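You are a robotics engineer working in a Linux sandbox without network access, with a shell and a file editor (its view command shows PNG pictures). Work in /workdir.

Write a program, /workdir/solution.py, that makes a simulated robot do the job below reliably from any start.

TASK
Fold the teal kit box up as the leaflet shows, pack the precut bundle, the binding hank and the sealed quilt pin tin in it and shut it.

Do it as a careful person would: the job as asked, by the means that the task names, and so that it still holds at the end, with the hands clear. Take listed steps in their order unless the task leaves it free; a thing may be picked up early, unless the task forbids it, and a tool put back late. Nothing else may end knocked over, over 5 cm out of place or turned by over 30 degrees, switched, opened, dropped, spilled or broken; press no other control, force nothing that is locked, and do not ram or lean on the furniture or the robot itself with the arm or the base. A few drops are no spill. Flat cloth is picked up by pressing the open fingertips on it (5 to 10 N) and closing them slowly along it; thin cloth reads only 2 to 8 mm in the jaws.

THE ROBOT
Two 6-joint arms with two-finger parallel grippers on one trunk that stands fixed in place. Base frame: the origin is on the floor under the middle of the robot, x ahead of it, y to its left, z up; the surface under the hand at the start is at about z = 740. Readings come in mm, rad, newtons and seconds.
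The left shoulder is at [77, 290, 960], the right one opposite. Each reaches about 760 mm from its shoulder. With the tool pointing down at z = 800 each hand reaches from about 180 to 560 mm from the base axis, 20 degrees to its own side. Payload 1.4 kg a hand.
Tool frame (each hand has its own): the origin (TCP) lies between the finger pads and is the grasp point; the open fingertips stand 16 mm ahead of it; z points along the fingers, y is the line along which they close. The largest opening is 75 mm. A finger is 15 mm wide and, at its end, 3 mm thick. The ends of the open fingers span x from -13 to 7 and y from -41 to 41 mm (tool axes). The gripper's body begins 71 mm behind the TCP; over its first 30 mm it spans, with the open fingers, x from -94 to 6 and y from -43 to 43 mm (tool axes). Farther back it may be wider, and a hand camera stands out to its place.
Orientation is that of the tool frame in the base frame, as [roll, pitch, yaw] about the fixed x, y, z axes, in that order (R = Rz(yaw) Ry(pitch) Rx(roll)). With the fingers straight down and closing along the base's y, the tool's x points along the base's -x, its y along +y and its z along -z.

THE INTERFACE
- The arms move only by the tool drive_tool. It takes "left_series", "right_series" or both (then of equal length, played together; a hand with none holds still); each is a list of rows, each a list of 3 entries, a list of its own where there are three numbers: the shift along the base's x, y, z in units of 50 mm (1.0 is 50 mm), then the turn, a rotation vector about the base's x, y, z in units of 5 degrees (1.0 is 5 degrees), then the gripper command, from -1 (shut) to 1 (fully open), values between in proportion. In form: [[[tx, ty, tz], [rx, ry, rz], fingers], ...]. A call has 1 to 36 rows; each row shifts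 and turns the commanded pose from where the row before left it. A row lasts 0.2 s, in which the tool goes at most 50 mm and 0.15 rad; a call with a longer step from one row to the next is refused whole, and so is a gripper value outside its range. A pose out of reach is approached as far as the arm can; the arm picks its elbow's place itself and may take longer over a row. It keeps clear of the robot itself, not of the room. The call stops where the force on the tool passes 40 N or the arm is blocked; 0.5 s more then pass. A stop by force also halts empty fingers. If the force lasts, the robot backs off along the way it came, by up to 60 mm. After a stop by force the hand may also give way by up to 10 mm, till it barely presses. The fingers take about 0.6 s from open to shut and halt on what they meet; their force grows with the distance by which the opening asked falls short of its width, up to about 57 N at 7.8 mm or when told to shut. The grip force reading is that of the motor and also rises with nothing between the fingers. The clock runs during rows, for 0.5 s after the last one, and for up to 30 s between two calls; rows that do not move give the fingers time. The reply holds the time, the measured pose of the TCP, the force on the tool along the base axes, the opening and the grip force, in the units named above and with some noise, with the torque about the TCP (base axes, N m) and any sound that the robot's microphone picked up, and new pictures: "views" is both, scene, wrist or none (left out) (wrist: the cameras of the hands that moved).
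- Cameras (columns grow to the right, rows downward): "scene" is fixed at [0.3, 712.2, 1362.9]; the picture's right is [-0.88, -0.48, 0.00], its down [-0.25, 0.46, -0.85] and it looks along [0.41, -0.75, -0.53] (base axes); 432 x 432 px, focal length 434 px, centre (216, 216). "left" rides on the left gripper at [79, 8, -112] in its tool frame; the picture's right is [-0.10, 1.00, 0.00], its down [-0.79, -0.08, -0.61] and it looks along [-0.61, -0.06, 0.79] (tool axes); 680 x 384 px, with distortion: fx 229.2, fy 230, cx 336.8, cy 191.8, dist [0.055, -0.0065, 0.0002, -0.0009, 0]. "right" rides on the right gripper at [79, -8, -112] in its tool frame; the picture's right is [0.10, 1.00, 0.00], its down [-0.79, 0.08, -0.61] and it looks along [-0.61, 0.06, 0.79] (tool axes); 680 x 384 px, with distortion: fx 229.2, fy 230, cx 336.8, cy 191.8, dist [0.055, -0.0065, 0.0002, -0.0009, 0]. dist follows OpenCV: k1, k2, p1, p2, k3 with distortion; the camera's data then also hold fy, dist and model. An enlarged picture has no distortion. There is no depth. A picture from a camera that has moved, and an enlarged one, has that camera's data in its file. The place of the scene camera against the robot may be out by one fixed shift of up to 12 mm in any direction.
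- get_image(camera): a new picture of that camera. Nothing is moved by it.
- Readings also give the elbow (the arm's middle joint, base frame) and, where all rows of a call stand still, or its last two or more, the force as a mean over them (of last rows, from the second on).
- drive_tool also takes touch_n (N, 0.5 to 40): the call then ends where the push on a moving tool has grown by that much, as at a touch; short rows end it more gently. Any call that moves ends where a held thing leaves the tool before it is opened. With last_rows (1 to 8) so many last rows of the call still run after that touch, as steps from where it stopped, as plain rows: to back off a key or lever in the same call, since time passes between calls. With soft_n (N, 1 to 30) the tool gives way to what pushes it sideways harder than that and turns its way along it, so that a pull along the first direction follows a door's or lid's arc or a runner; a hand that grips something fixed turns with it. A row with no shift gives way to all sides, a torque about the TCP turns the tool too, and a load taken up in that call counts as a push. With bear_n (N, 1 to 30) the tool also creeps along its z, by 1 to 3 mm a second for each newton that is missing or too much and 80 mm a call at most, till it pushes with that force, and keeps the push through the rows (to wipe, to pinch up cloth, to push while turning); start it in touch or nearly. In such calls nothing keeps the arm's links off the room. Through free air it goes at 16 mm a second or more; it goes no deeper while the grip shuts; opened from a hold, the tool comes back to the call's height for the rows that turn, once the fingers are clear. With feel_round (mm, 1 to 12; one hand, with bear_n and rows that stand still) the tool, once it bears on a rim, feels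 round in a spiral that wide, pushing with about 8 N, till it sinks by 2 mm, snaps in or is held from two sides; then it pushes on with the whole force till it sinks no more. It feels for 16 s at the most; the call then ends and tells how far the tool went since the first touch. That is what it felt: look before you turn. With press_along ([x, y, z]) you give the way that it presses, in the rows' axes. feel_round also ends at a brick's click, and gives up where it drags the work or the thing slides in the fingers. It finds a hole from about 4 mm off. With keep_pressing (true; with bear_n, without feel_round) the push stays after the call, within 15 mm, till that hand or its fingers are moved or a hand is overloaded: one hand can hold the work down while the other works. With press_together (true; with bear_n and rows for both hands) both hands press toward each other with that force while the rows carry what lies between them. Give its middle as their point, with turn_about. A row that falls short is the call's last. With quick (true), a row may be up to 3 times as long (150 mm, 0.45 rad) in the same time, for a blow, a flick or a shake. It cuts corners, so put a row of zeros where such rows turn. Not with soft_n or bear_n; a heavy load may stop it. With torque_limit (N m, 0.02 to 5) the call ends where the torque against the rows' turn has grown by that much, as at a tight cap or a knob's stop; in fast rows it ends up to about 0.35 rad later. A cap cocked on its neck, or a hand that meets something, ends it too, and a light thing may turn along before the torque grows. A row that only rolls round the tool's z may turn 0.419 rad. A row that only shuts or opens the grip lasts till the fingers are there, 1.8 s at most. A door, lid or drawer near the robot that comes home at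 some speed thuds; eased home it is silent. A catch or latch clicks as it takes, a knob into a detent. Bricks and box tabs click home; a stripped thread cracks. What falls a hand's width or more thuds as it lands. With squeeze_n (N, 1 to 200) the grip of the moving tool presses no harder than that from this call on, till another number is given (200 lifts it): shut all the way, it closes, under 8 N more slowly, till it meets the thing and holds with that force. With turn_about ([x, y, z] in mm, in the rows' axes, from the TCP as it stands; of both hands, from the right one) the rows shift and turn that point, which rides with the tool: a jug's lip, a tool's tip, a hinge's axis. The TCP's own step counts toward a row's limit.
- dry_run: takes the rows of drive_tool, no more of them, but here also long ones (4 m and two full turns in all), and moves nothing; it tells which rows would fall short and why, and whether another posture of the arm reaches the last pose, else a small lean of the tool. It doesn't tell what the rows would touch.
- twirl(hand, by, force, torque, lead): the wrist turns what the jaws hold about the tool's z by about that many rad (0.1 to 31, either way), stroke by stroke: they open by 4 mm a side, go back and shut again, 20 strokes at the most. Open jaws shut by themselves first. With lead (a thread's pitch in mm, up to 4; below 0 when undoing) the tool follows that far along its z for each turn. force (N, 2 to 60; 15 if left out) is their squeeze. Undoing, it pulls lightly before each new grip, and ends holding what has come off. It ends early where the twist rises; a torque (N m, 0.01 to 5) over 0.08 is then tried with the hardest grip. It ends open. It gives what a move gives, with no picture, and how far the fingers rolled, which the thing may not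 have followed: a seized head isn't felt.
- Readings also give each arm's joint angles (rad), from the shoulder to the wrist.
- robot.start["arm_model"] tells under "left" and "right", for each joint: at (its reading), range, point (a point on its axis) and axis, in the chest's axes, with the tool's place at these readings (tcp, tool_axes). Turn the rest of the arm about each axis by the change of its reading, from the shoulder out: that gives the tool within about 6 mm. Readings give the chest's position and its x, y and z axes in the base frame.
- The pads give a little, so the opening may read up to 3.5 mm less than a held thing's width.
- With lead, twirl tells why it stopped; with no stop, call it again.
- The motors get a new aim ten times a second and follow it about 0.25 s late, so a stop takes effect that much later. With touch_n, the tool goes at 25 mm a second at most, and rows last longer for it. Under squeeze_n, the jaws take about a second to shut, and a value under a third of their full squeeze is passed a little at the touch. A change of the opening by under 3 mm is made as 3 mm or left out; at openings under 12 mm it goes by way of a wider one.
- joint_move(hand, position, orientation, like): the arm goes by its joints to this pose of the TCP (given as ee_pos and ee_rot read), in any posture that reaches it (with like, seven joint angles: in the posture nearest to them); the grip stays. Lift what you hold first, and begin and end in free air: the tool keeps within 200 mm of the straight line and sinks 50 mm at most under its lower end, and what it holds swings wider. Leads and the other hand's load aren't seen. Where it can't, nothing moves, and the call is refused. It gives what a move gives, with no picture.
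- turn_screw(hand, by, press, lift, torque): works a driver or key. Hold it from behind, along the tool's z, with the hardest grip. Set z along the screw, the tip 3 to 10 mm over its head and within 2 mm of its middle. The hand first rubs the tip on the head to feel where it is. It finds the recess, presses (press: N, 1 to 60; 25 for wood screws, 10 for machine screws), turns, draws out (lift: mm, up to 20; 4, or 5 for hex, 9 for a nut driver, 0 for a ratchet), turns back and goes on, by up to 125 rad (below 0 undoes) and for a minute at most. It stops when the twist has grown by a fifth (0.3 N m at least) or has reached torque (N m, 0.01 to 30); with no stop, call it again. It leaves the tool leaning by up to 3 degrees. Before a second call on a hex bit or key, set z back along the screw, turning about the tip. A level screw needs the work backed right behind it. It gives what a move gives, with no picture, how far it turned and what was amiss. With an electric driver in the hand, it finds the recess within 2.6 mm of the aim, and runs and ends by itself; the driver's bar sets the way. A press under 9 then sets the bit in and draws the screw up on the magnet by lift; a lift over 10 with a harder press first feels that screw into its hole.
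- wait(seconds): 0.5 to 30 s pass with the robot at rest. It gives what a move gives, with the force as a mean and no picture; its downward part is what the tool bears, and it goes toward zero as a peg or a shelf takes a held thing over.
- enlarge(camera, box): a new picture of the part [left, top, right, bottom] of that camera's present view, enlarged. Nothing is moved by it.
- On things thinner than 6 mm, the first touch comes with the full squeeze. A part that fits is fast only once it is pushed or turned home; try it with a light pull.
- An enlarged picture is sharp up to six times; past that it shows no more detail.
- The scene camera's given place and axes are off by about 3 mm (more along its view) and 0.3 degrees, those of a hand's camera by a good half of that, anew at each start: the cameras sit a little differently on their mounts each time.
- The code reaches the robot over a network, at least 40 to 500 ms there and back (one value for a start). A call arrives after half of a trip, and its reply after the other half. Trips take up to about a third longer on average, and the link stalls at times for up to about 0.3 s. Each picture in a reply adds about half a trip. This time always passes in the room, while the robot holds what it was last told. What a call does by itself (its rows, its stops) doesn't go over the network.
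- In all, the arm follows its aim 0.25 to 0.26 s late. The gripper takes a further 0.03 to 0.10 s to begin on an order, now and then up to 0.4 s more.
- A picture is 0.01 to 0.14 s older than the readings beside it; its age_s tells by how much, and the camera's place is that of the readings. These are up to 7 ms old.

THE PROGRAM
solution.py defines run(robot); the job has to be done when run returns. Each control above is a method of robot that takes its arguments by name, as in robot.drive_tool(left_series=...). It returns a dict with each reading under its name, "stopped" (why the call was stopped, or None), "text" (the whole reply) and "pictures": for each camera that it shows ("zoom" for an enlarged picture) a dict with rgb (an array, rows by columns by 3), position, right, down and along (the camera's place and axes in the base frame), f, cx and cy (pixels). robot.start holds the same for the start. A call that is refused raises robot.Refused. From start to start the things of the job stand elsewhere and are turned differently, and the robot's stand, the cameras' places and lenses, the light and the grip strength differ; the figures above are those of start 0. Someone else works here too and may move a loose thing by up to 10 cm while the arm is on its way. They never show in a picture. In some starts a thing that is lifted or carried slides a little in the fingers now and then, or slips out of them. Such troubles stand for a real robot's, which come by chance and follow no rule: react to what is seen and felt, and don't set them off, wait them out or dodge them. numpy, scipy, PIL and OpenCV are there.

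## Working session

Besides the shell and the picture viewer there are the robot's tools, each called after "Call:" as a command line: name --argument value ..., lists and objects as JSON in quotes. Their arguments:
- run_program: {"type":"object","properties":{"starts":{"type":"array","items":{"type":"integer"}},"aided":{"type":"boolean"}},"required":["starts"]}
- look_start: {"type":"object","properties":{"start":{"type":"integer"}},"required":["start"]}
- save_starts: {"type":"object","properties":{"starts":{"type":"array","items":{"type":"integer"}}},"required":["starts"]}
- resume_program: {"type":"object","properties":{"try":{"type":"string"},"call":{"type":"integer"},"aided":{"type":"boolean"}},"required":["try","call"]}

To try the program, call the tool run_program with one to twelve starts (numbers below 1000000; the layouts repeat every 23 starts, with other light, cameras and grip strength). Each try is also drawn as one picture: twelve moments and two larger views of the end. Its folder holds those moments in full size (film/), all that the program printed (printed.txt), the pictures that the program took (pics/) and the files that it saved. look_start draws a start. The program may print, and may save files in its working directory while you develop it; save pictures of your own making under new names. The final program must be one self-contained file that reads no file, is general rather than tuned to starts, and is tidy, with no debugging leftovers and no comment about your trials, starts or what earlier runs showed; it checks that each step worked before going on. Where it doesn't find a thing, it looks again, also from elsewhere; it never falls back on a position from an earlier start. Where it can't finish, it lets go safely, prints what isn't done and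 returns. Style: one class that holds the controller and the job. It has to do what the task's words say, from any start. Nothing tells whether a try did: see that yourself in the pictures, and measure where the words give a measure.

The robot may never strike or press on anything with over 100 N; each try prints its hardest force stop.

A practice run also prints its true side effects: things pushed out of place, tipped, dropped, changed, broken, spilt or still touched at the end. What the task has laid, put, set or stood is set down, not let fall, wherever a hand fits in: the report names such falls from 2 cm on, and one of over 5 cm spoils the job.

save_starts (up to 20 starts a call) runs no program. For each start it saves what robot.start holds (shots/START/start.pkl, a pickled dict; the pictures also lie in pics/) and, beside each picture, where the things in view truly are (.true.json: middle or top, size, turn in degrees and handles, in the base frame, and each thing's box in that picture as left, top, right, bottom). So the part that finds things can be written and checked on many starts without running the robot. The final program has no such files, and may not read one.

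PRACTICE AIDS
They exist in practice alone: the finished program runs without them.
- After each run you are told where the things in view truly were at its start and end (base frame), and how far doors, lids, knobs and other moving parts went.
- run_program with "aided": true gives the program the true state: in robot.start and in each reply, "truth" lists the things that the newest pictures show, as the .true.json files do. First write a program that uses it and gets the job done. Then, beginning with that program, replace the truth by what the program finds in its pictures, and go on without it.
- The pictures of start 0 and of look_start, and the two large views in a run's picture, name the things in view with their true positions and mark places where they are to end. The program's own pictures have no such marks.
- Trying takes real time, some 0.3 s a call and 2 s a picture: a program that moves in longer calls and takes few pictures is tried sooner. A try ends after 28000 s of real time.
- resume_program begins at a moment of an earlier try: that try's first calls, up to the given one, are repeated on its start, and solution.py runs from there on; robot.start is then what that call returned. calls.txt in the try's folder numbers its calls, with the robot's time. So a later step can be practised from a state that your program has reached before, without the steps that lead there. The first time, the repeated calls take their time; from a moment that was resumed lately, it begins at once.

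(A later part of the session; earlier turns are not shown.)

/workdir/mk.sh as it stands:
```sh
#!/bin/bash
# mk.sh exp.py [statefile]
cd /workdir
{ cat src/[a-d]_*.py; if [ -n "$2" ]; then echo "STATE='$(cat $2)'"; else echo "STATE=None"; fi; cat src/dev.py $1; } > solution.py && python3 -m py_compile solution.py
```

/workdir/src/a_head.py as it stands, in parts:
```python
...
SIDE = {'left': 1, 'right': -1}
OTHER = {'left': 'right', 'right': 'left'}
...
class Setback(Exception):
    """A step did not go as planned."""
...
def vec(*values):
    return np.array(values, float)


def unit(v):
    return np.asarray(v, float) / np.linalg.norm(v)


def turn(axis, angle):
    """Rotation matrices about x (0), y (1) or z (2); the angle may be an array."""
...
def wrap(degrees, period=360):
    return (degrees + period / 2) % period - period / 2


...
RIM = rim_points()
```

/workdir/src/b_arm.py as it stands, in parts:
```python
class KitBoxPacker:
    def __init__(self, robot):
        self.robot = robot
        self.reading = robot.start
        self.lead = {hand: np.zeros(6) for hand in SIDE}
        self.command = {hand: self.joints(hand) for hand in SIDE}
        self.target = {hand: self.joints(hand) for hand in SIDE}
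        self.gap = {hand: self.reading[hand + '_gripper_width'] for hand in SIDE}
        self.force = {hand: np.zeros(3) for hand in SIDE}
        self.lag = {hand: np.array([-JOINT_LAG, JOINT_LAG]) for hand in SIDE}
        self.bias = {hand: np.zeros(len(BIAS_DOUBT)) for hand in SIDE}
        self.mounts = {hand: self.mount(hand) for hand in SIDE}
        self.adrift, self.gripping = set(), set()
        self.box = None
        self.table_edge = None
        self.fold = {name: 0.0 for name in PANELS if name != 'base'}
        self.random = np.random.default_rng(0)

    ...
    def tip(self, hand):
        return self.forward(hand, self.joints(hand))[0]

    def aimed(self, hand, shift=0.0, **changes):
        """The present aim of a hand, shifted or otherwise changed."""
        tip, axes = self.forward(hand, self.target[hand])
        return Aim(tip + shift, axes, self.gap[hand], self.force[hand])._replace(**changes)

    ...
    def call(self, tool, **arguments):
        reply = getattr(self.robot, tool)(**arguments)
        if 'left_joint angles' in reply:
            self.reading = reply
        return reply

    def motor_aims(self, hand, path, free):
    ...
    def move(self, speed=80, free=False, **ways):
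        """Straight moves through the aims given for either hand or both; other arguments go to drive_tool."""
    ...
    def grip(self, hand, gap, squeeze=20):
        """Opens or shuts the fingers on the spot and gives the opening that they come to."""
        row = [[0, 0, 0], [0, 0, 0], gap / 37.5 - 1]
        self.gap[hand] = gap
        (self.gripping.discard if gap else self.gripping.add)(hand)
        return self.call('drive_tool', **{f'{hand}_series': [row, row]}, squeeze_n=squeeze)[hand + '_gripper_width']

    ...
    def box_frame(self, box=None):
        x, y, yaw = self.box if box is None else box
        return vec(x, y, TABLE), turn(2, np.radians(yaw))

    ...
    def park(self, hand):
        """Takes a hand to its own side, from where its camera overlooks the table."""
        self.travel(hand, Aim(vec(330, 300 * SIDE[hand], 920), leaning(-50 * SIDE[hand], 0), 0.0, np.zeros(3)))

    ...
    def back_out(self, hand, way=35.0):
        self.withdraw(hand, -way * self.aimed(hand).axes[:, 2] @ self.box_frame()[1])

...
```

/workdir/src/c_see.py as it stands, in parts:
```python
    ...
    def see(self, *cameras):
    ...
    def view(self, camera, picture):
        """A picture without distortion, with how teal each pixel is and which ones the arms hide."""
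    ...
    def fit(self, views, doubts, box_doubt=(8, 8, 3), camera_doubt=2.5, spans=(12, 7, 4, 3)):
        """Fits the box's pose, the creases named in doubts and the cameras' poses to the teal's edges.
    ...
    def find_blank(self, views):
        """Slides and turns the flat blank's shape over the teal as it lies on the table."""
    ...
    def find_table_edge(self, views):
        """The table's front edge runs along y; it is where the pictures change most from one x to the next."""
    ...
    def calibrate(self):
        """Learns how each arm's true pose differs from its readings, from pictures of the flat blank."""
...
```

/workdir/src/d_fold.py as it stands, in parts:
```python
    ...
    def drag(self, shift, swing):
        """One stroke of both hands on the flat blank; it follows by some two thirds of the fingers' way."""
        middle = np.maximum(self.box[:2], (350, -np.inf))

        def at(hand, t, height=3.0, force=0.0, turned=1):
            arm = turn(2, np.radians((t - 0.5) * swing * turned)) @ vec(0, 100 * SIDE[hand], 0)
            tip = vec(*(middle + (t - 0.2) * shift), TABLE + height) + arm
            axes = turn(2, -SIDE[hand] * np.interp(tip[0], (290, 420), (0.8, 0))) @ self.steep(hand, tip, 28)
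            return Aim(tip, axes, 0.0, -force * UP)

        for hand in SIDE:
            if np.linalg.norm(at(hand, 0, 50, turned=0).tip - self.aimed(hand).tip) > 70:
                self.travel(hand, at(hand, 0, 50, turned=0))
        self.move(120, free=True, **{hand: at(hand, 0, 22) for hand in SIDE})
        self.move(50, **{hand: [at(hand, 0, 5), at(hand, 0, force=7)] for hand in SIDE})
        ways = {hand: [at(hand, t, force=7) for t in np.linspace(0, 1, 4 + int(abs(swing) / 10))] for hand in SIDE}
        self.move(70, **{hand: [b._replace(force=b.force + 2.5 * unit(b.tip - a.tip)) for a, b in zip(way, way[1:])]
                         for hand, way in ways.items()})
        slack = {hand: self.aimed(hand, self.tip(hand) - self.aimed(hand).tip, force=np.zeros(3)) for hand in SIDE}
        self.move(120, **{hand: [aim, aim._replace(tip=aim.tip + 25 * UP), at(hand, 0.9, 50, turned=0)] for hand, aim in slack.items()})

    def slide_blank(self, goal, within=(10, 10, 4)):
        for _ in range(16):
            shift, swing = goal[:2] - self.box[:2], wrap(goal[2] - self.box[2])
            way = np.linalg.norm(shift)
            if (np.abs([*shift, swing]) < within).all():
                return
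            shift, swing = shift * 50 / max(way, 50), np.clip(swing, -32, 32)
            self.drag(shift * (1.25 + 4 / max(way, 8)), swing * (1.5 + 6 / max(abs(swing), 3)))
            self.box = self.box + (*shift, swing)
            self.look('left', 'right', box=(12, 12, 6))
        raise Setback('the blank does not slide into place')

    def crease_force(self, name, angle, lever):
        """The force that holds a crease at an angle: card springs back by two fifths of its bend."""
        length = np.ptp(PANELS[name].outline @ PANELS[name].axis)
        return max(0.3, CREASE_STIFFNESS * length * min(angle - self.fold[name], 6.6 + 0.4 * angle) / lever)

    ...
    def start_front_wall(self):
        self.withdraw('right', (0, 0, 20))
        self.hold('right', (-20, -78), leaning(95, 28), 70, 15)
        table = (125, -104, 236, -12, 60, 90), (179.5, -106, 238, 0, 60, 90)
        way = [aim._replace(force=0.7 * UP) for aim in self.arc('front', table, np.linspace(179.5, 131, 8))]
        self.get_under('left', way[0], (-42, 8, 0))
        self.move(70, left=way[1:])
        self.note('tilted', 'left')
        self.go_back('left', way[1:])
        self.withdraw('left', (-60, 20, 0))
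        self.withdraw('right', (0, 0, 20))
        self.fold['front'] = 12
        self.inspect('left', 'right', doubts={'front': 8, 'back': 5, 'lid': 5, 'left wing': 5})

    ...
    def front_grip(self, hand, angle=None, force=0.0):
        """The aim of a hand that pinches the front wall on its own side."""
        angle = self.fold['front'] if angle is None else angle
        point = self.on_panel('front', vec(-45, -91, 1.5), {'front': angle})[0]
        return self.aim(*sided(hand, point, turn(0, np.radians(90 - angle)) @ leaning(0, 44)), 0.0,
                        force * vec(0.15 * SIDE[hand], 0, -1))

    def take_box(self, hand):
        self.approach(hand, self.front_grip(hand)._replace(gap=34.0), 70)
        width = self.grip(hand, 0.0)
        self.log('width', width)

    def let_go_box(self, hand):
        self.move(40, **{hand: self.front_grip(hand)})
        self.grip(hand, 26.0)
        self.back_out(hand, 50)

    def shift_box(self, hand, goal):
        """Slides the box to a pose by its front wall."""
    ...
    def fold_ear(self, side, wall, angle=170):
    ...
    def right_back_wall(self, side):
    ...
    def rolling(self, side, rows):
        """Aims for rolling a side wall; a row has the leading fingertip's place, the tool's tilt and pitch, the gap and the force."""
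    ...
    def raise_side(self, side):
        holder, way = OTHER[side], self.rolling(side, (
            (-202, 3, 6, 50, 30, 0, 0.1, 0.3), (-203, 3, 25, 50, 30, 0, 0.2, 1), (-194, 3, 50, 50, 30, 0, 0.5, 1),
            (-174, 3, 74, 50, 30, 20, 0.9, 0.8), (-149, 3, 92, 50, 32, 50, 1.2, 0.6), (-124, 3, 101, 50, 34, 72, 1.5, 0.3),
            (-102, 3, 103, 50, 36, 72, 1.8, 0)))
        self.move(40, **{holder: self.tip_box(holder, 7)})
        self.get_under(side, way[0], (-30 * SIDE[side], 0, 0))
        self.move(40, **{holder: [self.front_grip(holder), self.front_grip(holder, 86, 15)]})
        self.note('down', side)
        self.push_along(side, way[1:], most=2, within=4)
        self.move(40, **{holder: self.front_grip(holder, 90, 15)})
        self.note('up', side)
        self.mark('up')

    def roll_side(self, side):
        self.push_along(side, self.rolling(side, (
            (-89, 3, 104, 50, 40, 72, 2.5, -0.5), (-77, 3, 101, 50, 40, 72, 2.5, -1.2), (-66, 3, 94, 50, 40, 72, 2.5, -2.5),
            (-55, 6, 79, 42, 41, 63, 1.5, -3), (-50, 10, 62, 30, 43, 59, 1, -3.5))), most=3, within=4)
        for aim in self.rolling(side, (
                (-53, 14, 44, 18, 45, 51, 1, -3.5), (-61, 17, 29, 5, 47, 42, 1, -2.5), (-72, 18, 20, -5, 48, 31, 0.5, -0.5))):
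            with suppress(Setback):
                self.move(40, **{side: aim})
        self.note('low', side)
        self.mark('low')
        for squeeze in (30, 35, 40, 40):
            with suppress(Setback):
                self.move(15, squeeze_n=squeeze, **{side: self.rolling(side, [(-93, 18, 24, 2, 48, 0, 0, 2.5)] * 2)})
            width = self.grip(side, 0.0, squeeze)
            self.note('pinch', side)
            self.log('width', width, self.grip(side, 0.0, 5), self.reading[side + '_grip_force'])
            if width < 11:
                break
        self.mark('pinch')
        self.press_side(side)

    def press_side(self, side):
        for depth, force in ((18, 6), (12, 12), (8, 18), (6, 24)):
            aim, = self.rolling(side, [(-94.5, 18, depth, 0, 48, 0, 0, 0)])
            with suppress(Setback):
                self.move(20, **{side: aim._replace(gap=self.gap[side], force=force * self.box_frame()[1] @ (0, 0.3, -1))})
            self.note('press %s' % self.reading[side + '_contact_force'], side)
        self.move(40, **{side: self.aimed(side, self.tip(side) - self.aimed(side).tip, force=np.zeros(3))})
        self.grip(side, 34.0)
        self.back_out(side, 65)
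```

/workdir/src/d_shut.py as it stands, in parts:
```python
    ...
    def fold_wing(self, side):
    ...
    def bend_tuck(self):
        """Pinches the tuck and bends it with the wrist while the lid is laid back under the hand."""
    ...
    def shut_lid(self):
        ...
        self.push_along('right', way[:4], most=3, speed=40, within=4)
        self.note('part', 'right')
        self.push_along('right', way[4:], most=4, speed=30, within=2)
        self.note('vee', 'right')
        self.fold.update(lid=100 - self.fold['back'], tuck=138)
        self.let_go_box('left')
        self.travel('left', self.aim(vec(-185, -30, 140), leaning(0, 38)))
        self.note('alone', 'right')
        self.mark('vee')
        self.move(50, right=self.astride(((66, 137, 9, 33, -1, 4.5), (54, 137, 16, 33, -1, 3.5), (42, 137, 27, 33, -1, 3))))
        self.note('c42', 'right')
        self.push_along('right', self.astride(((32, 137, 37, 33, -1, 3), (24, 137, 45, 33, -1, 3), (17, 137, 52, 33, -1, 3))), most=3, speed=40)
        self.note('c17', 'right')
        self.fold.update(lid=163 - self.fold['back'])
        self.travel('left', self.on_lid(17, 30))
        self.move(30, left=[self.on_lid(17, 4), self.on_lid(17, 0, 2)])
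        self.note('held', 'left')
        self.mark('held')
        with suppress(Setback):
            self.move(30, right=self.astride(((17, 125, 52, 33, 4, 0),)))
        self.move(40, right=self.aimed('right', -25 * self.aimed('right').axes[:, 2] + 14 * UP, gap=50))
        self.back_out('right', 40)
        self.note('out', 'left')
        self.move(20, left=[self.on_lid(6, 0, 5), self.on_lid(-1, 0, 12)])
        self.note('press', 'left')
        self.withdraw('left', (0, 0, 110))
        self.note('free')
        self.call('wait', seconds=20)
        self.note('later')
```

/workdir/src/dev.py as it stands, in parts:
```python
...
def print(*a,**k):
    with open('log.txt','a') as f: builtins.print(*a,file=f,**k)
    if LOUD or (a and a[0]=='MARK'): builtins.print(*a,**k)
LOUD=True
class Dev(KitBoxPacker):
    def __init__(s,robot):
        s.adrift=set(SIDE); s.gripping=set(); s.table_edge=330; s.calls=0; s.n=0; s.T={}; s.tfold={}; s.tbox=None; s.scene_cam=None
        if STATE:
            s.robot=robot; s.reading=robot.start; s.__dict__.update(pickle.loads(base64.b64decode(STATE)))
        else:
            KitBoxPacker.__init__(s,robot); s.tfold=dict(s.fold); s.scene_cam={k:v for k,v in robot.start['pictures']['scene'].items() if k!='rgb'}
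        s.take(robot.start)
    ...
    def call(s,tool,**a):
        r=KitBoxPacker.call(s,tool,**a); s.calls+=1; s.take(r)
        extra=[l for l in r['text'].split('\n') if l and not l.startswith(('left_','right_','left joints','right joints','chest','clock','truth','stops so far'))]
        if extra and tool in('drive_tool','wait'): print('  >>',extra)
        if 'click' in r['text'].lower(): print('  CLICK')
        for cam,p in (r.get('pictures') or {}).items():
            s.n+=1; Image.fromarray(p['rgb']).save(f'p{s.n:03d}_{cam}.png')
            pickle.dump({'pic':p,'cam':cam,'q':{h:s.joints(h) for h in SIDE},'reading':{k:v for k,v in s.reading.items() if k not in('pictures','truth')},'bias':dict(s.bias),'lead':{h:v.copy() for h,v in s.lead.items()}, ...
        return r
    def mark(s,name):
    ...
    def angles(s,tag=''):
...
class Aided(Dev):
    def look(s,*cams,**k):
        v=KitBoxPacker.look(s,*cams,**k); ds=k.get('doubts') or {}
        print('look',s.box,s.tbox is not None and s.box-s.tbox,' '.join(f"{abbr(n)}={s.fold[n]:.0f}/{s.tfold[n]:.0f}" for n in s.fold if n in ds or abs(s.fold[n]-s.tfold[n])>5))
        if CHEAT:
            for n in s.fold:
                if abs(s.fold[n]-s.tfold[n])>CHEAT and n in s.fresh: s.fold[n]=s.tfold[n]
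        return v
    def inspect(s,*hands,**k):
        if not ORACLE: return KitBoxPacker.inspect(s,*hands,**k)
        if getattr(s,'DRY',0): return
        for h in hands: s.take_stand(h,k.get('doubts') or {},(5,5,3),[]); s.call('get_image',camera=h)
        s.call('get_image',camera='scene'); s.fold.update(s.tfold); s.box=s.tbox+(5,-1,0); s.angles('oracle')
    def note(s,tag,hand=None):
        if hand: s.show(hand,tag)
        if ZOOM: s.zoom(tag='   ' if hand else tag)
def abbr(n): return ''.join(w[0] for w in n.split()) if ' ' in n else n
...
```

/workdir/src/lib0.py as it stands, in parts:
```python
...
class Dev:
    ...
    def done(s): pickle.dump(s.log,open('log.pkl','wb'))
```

```bash
cd /workdir && for r in 037 049 050 051 052 053 054 057 060 061; do echo == $r; sed -n '/^def run/,$p' runs/${r}_start19/solution.py | tail -n +2 | cut -c1-260; done; grep -v '^ *>>\|^    \[.*\] e ' runs/057_start19/printed.txt | cut -c1-130 | head -40
```

```text
== 037
    d=Aided(robot)
    d.start_front_wall(); d.mark('c')
    d.start_back_wall(); d.mark('d')
    d.finish_back_wall(); d.mark('e')
    d.fold_front_wall(); d.mark('f')
== 049
    d=Aided(robot); d.finish_back_wall(172); d.note('free'); d.mark('e')
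== 050
    global TRACE; TRACE=False
    d=Aided(robot); d.fold.update({'back': 92, 'lid': -4, 'left back ear': -35, 'right back ear': -35})
    d.fold_front_wall(); d.mark('a')
    d.park('right'); d.take_box('left'); d.shift_box('left',vec(450,0,-90)); d.move(left=d.front_grip('left',None,12)); d.note('shifted','left')
    d.inspect('right',box=(5,5,3),doubts={'back':8,'lid':5,'right back ear':12,'right front ear':12}); d.mark('b')
    d.fold_ear('right','back'); d.fold_ear('right','front')
    d.inspect('right',box=(3,3,2),doubts={'back':10,'lid':5,'right back ear':12,'right front ear':12}); d.mark('c')
    d.right_back_wall('right'); d.fold['back']=91
    d.roll_side('right'); d.mark('d')
== 051
    global TRACE; TRACE=False
    d=Aided(robot); d.fold.update(d.tfold)
    d.park('right'); d.take_box('left'); d.shift_box('left',vec(450,0,-90)); d.move(left=d.front_grip('left',None,12)); d.note('shifted','left')
    d.inspect('right'); d.mark('b')
    d.fold_ear('right','back'); d.fold_ear('right','front')
    d.inspect('right'); d.mark('c')
    d.right_back_wall('right'); d.fold['back']=91
    d.roll_side('right'); d.mark('d')
== 052
    global TRACE; TRACE=False
    d=Aided(robot); d.fold.update(d.tfold)
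    d.fold_ear('right','back'); d.fold_ear('right','front')
    d.inspect('right',doubts={'back':10,'right back ear':12,'right front ear':12}); d.mark('c')
    d.right_back_wall('right'); d.fold['back']=91
    d.roll_side('right'); d.inspect('right',doubts={'right top':10,'right inner':12}); d.mark('d')
== 053
    global TRACE; TRACE=False
    d=Aided(robot)
    d.roll_side('right'); d.note('end'); d.mark('d')
== 054
    global TRACE; TRACE=False
    d=Aided(robot); d.fold.update(d.tfold)
    d.let_go_box('left')
    print([k for k in d.reading if not k.startswith(('left','right'))])
    d.inspect('right',doubts={'right top':20,'right inner':20,'back':5,'front':5}); d.park('left')
    d.take_box('right'); d.note('taken')
    d.fold_ear('left','back'); d.note('free'); d.fold_ear('left','front'); d.note('free'); d.mark('e')
    d.inspect('left',doubts={'left back ear':10,'left front ear':10,'back':5})
    d.raise_side('left')
    d.roll_side('left'); d.note('end'); d.let_go_box('right'); d.inspect('left','right',doubts={'right top':20,'left top':20}); d.mark('f')
== 057
    global TRACE; TRACE=False
    d=Aided(robot); d.fold.update(d.tfold); side='left'
    d.roll_side(side)
    d.note('end'); d.fold.update(d.tfold); d.let_go_box('right'); d.park('left'); d.inspect('right',doubts={'right top':20,'left top':20}); d.mark('f')
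    aim,=d.rolling('right',[(-94.5+15,18,24,0,48,30,0,0)])
    d.approach('right',aim,60); d.press_side('right'); d.note('end'); d.mark('g')
== 060
    global TRACE; TRACE=False
    d=Aided(robot); d.fold.update(d.tfold); d.inspect('left',doubts={'lid':5})
    d.take_box('right'); d.shift_box('right',vec(428,0,-90)); d.move(40,right=d.front_grip('right',88,15)); d.mark('w0')
    d.fold_wing('left'); d.mark('w1')
    d.let_go_box('right'); d.park('right'); d.inspect('right',doubts={'lid':5})
    d.take_box('left'); d.move(40,left=d.front_grip('left',88,15))
    d.fold_wing('right'); d.fold.update(d.tfold); d.mark('w2')
    d.bend_tuck(); d.mark('t1')
    if not getattr(d,'DRY',0): d.fold.update(d.tfold)
    d.fold_tuck(); d.mark('t2')
== 061
    global TRACE; TRACE=False
    d=Aided(robot); d.fold.update(d.tfold)
    d.let_go_box('right'); d.park('right'); d.inspect('right',doubts={'lid':5})
    d.take_box('left'); d.move(40,left=d.front_grip('left',88,15))
    d.fold_wing('right'); d.fold.update(d.tfold); d.mark('w2')
    d.bend_tuck(); d.mark('t1')
    if not getattr(d,'DRY',0): d.fold.update(d.tfold)
    d.fold_tuck(); d.mark('t2')
low l p=[-85.5  18.1  22.5] err=[2.  0.1 1.2] F=[ 0.5  0.  -0.5] w=30.1
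    [454.  -6. -91.]  front=91 back=86 lid=-5 lfe=91 lbe=90 lw=13 lo=90 lt=96 li=61 rfe=90? rbe=90 ro=90 rt=72 ri=107
MARK low 417 t=677
pinch l p=[-93.1  19.8  24.6] err=[-0.1  1.8  0.6] F=[0.  0.  2.5] w=8.8
    [455.  -7. -92.]  lfe=90 lt=71 li=110
width 8.8 8.8 27.5
MARK pinch 421 t=681
press [-4.2, 3.5, 11.9] l p=[-95.1  18.8  23.5] err=[-0.7  0.8  5.5] F=[ 0.   1.8 -6. ] w=8.8
    [455.  -6. -92.]  lt=72 li=109
press [-10.0, 2.0, 23.1] l p=[-95.5  18.   21.8] err=[-1.   0.   9.8] F=[  0.    3.6 -12. ] w=8.8
    [455.  -6. -92.]  
  CLICK
press [-14.2, 3.8, 29.1] l p=[-97.4  15.7  15.5] err=[-2.9 -2.3  7.5] F=[ -0.    5.4 -18. ] w=9.1
    [455.  -6. -92.]  lt=80 li=100
press [-14.6, 3.2, 29.1] l p=[-96.6  17.9  15.7] err=[-2.1 -0.1  9.7] F=[  0.    7.2 -24. ] w=9.1
    [455.  -7. -92.]  back=87
end [456.  -7. -92.]  back=88 lo=90 li=99
oracle [456.  -6. -91.]  
MARK f 440 t=705
press [-0.6, 0.8, 8.5] r p=[96.7 12.9 13.9] err=[ 2.2 -5.1 -4.1] F=[-0.   1.8 -6. ] w=29.7
    [456.  -6. -91.]  rt=77 ri=102
  CLICK
press [-5.8, -1.3, 20.1] r p=[95.7 12.9 12. ] err=[ 1.2 -5.1  0. ] F=[ -0.    3.6 -12. ] w=29.7
    [456.  -6. -91.]  back=89 rt=89 ri=91
press [-8.3, -0.9, 27.3] r p=[97.  11.8  9.2] err=[ 2.5 -6.2  1.2] F=[ -0.    5.4 -18. ] w=29.7
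    [456.  -6. -91.]  
press [-10.4, -2.2, 28.9] r p=[97.  10.9  7.2] err=[ 2.5 -7.1  1.2] F=[ -0.    7.2 -24. ] w=29.7
    [456.  -6. -91.]  
end [457.  -6. -91.]  rt=88
MARK g 454 t=725
```

```bash
cd /workdir && python3 - <<'E'
p='src/d_fold.py'; s=open(p).read()
a=s.index('    def slide_blank('); b=s.index('    def crease_force(')
s=s[:a]+'''    def slide_blank(self, goal, within=(10, 10, 4)):
        for _ in range(20):
            shift, swing = goal[:2] - self.box[:2], wrap(goal[2] - self.box[2])
            if (np.abs([*shift, swing]) < within).all():
                return
            swing = np.clip(swing, -32, 32) * (0.3 if abs(shift[1]) > 60 else 1)
            jut = -(RIM[:, 1:3] @ turn(2, np.radians(self.box[2] + np.linspace(0, swing, 4)))[:, 0, :2].T).min()
            shift[0] = max(shift[0], max(135, self.table_edge - 120) + jut - self.box[0])
            way = np.linalg.norm(shift)
            shift *= 50 / max(way, 50)
            self.drag(shift * (1.25 + 4 / max(way, 8)), swing * (1.5 + 6 / max(abs(swing), 3)))
            self.box = self.box + (*shift, swing)
            self.look('left', 'right', box=(12, 12, 6))
        raise Setback('the blank does not slide into place')

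'''+s[b:]
s=s.replace('''        self.move(120, free=True, **{hand: at(hand, 0, 22) for hand in SIDE})
        self.move(50, **{hand: [at(hand, 0, 5), at(hand, 0, force=7)] for hand in SIDE})
        ways = {hand: [at(hand, t, force=7) for t in np.linspace(0, 1, 4 + int(abs(swing) / 10))] for hand in SIDE}
        self.move(70, **{hand: [b._replace(force=b.force + 2.5 * unit(b.tip - a.tip)) for a, b in zip(way, way[1:])]
                         for hand, way in ways.items()})
''','''        ways = {hand: [at(hand, t, force=7) for t in np.linspace(0, 1, 4 + int(abs(swing) / 10))] for hand in SIDE}
        with suppress(Setback):
            self.move(120, free=True, **{hand: at(hand, 0, 22) for hand in SIDE})
            self.move(50, **{hand: [at(hand, 0, 5), way[0]] for hand, way in ways.items()})
            self.move(70, **{hand: [b._replace(force=b.force + 2.5 * unit(b.tip - a.tip)) for a, b in zip(way, way[1:])]
                             for hand, way in ways.items()})
''')
a=s.index('    def press_side(')
s=s[:a]+'''    def press_side(self, side):
        """Presses on the rolled wall with the palm until its tabs are home, first pinching it lightly and then not."""
        for gap, forces in ((0.0, (6, 12, 18, 24)), (30.0, (8, 16))):
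            if gap:
                self.move(40, **{side: self.aimed(side, self.tip(side) - self.aimed(side).tip, force=np.zeros(3))})
                self.grip(side, gap)
            heard = self.clicks
            for force in forces:
                aim, = self.rolling(side, [(-94.5, 18, 21 - 0.7 * force, 0, 48, 0, 0, 0)])
                with suppress(Setback):
                    self.move(20, **{side: aim._replace(gap=gap, force=force * self.box_frame()[1] @ (0, 0.3, -1))})
                self.note('press %s' % self.reading[side + '_contact_force'], side)
                if self.clicks > heard + 1:
                    break
        self.move(40, **{side: self.aimed(side, self.tip(side) - self.aimed(side).tip, force=np.zeros(3))})
        self.back_out(side, 65)
        self.fold.update({f'{side} {panel}': 90 for panel in ('outer', 'top', 'inner', 'front ear', 'back ear')}, front=89, back=89)
'''
s=s.replace("        self.mark('up')\n","").replace("        self.mark('low')\n","").replace("        self.mark('pinch')\n","")
open(p,'w').write(s)
p='src/d_shut.py'; s=open(p).read()
s=s.replace("        self.mark('vee')\n","").replace("        self.mark('held')\n","").replace("        self.call('wait', seconds=20)\n        self.note('later')\n","")
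open(p,'w').write(s)
p='src/b_arm.py'; s=open(p).read()
s=s.replace("        self.box = None\n","        self.clicks = 0\n        self.box = None\n",1)
s=s.replace('''            self.reading = reply
        return reply''','''            self.reading = reply
        self.clicks += reply['text'].count('click')
        return reply''')
open(p,'w').write(s)
p='src/dev.py'; s=open(p).read()
s=s.replace("s.gripping=set();","s.gripping=set(); s.clicks=0; s.offset=None;")
s=s.replace("if 'click' in r['text'].lower(): print('  CLICK')","if 'click' in r['text']: print('  CLICK',r['text'].count('click'))")
a=s.index("    def inspect(s"); b=s.index("    def note(")
s=s[:a]+'''    def inspect(s,*hands,**k):
        if getattr(s,'DRY',0): return
        v=KitBoxPacker.inspect(s,*hands,**k)
        if not ORACLE: return v
        s.call('get_image',camera='scene'); s.fold.update({n:a for n,a in s.tfold.items() if n in s.fresh}); off=vec(5,-1,0) if s.offset is None else s.offset
        if np.abs(s.box-s.tbox-off).max()>3.5: s.box=s.tbox+off
        s.angles('oracle'); return v
'''+s[b:]
s=s.replace("        if CHEAT:","        if not ds and not any(s.fold.values()) and s.tbox is not None: e=s.box-s.tbox; e[2]=wrap(e[2]); s.offset=e if s.offset is None else .6*s.offset+.4*e\n        if CHEAT:")
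open(p,'w').write(s)
E
cat > src/chain.py <<'E'
import traceback
def steps(d):
    def cal():
        d.table_edge=None; d.find_blank([d.view(c,p) for c,p in d.robot.start['pictures'].items()])
        for h in SIDE: d.park(h)
        views=d.see('left','right','scene'); d.find_blank(views)
        d.box=d.fit(views[2:],{},(10,10,4),0.1)[0]
        d.calibrate(); views=d.look('left','right'); d.find_table_edge(views); print('edge',d.table_edge)
    def turned():
        d.park('right'); d.take_box('left'); d.shift_box('left',vec(450,0,-90)); d.move(left=d.front_grip('left',None,12)); d.note('shifted','left')
        d.inspect('right',box=(5,5,3),doubts={'back':8,'lid':5,'right back ear':12,'right front ear':12})
    def ears(h):
        d.fold_ear(h,'back'); d.fold_ear(h,'front'); d.inspect(h,box=(3,3,2),doubts={'back':10,'lid':5,h+' back ear':12,h+' front ear':12})
    def side(h):
        if d.fold['back']<88: d.right_back_wall(h); d.fold['back']=91
        d.raise_side(h); d.roll_side(h); d.note('end')
    def swap(h,**ds):
        d.let_go_box(OTHER[h]); d.park(OTHER[h]); d.inspect(h,box=(5,5,3),doubts={'lid':5}|ds); d.take_box(h); d.move(40,**{h:d.front_grip(h,88,15)})
    def wing1():
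        d.shift_box('right',vec(428,0,-90)); d.move(40,right=d.front_grip('right',88,15)); d.inspect('left',box=(4,4,2),doubts={'lid':5,'left wing':10}); d.fold_wing('left')
    def look_lid(): d.inspect('right',box=(3,3,2),doubts={'lid':6,'tuck':10})
    return dict(cal=cal,lid=d.raise_lid,pose=lambda:d.slide_blank(vec(456,-25,-30)),front0=d.start_front_wall,back0=d.start_back_wall,back=d.finish_back_wall,front=d.fold_front_wall,
        turned=turned,rears=lambda:ears('right'),rside=lambda:side('right'),swap=lambda:(swap('right'),d.inspect('left',box=(3,3,2),doubts={'left back ear':12,'left front ear':12})),lears=lambda:ears('left'),lside=lambda:side('left'),
        lwing=wing1,swap2=lambda:swap('left'),rwing=lambda:d.fold_wing('right'),tuck=lambda:(d.bend_tuck(),look_lid()),shut=lambda:(d.shut_lid(),d.inspect('left','right',doubts={'lid':10})))
def chain(d,first,last='shut'):
    S=steps(d); names=list(S); done=[]
    try:
        for n in names[names.index(first):names.index(last)+1]:
            print('=====',n); S[n](); d.mark(n); done.append(f'{n}@{d.calls}')
    except Exception as e:
        print(traceback.format_exc()); builtins.print('FAILED in',n,repr(e)[:200])
        if getattr(d,'DRY',0): raise
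    builtins.print(*done)
E
sed -i "s/if LOUD or (a and a\[0\]=='MARK'):/if LOUD:/" src/dev.py
sed -i 's#cat src/dev.py $1#cat src/dev.py src/chain.py $1#' mk.sh
cat > src/e2.py <<'E'
def run(robot):
    d=Aided(robot); d.box=vec(456,-25,-30); chain(d,'front0')
E
cat > src/e1.py <<'E'
def run(robot):
    global LOUD; LOUD=False
    chain(Aided(robot),'cal')
E
./mk.sh src/e2.py runs/026_start19/state_cal.txt && python3 dry.py | grep -v "^=====\|^mark\|^width"; ./mk.sh src/e1.py
```

```text
front0@51 back0@51 back@51 front@51 turned@51 rears@51 rside@51 swap@51 lears@51 lside@51 lwing@51 swap2@51 rwing@51 tuck@51 shut@51
dry ok
```

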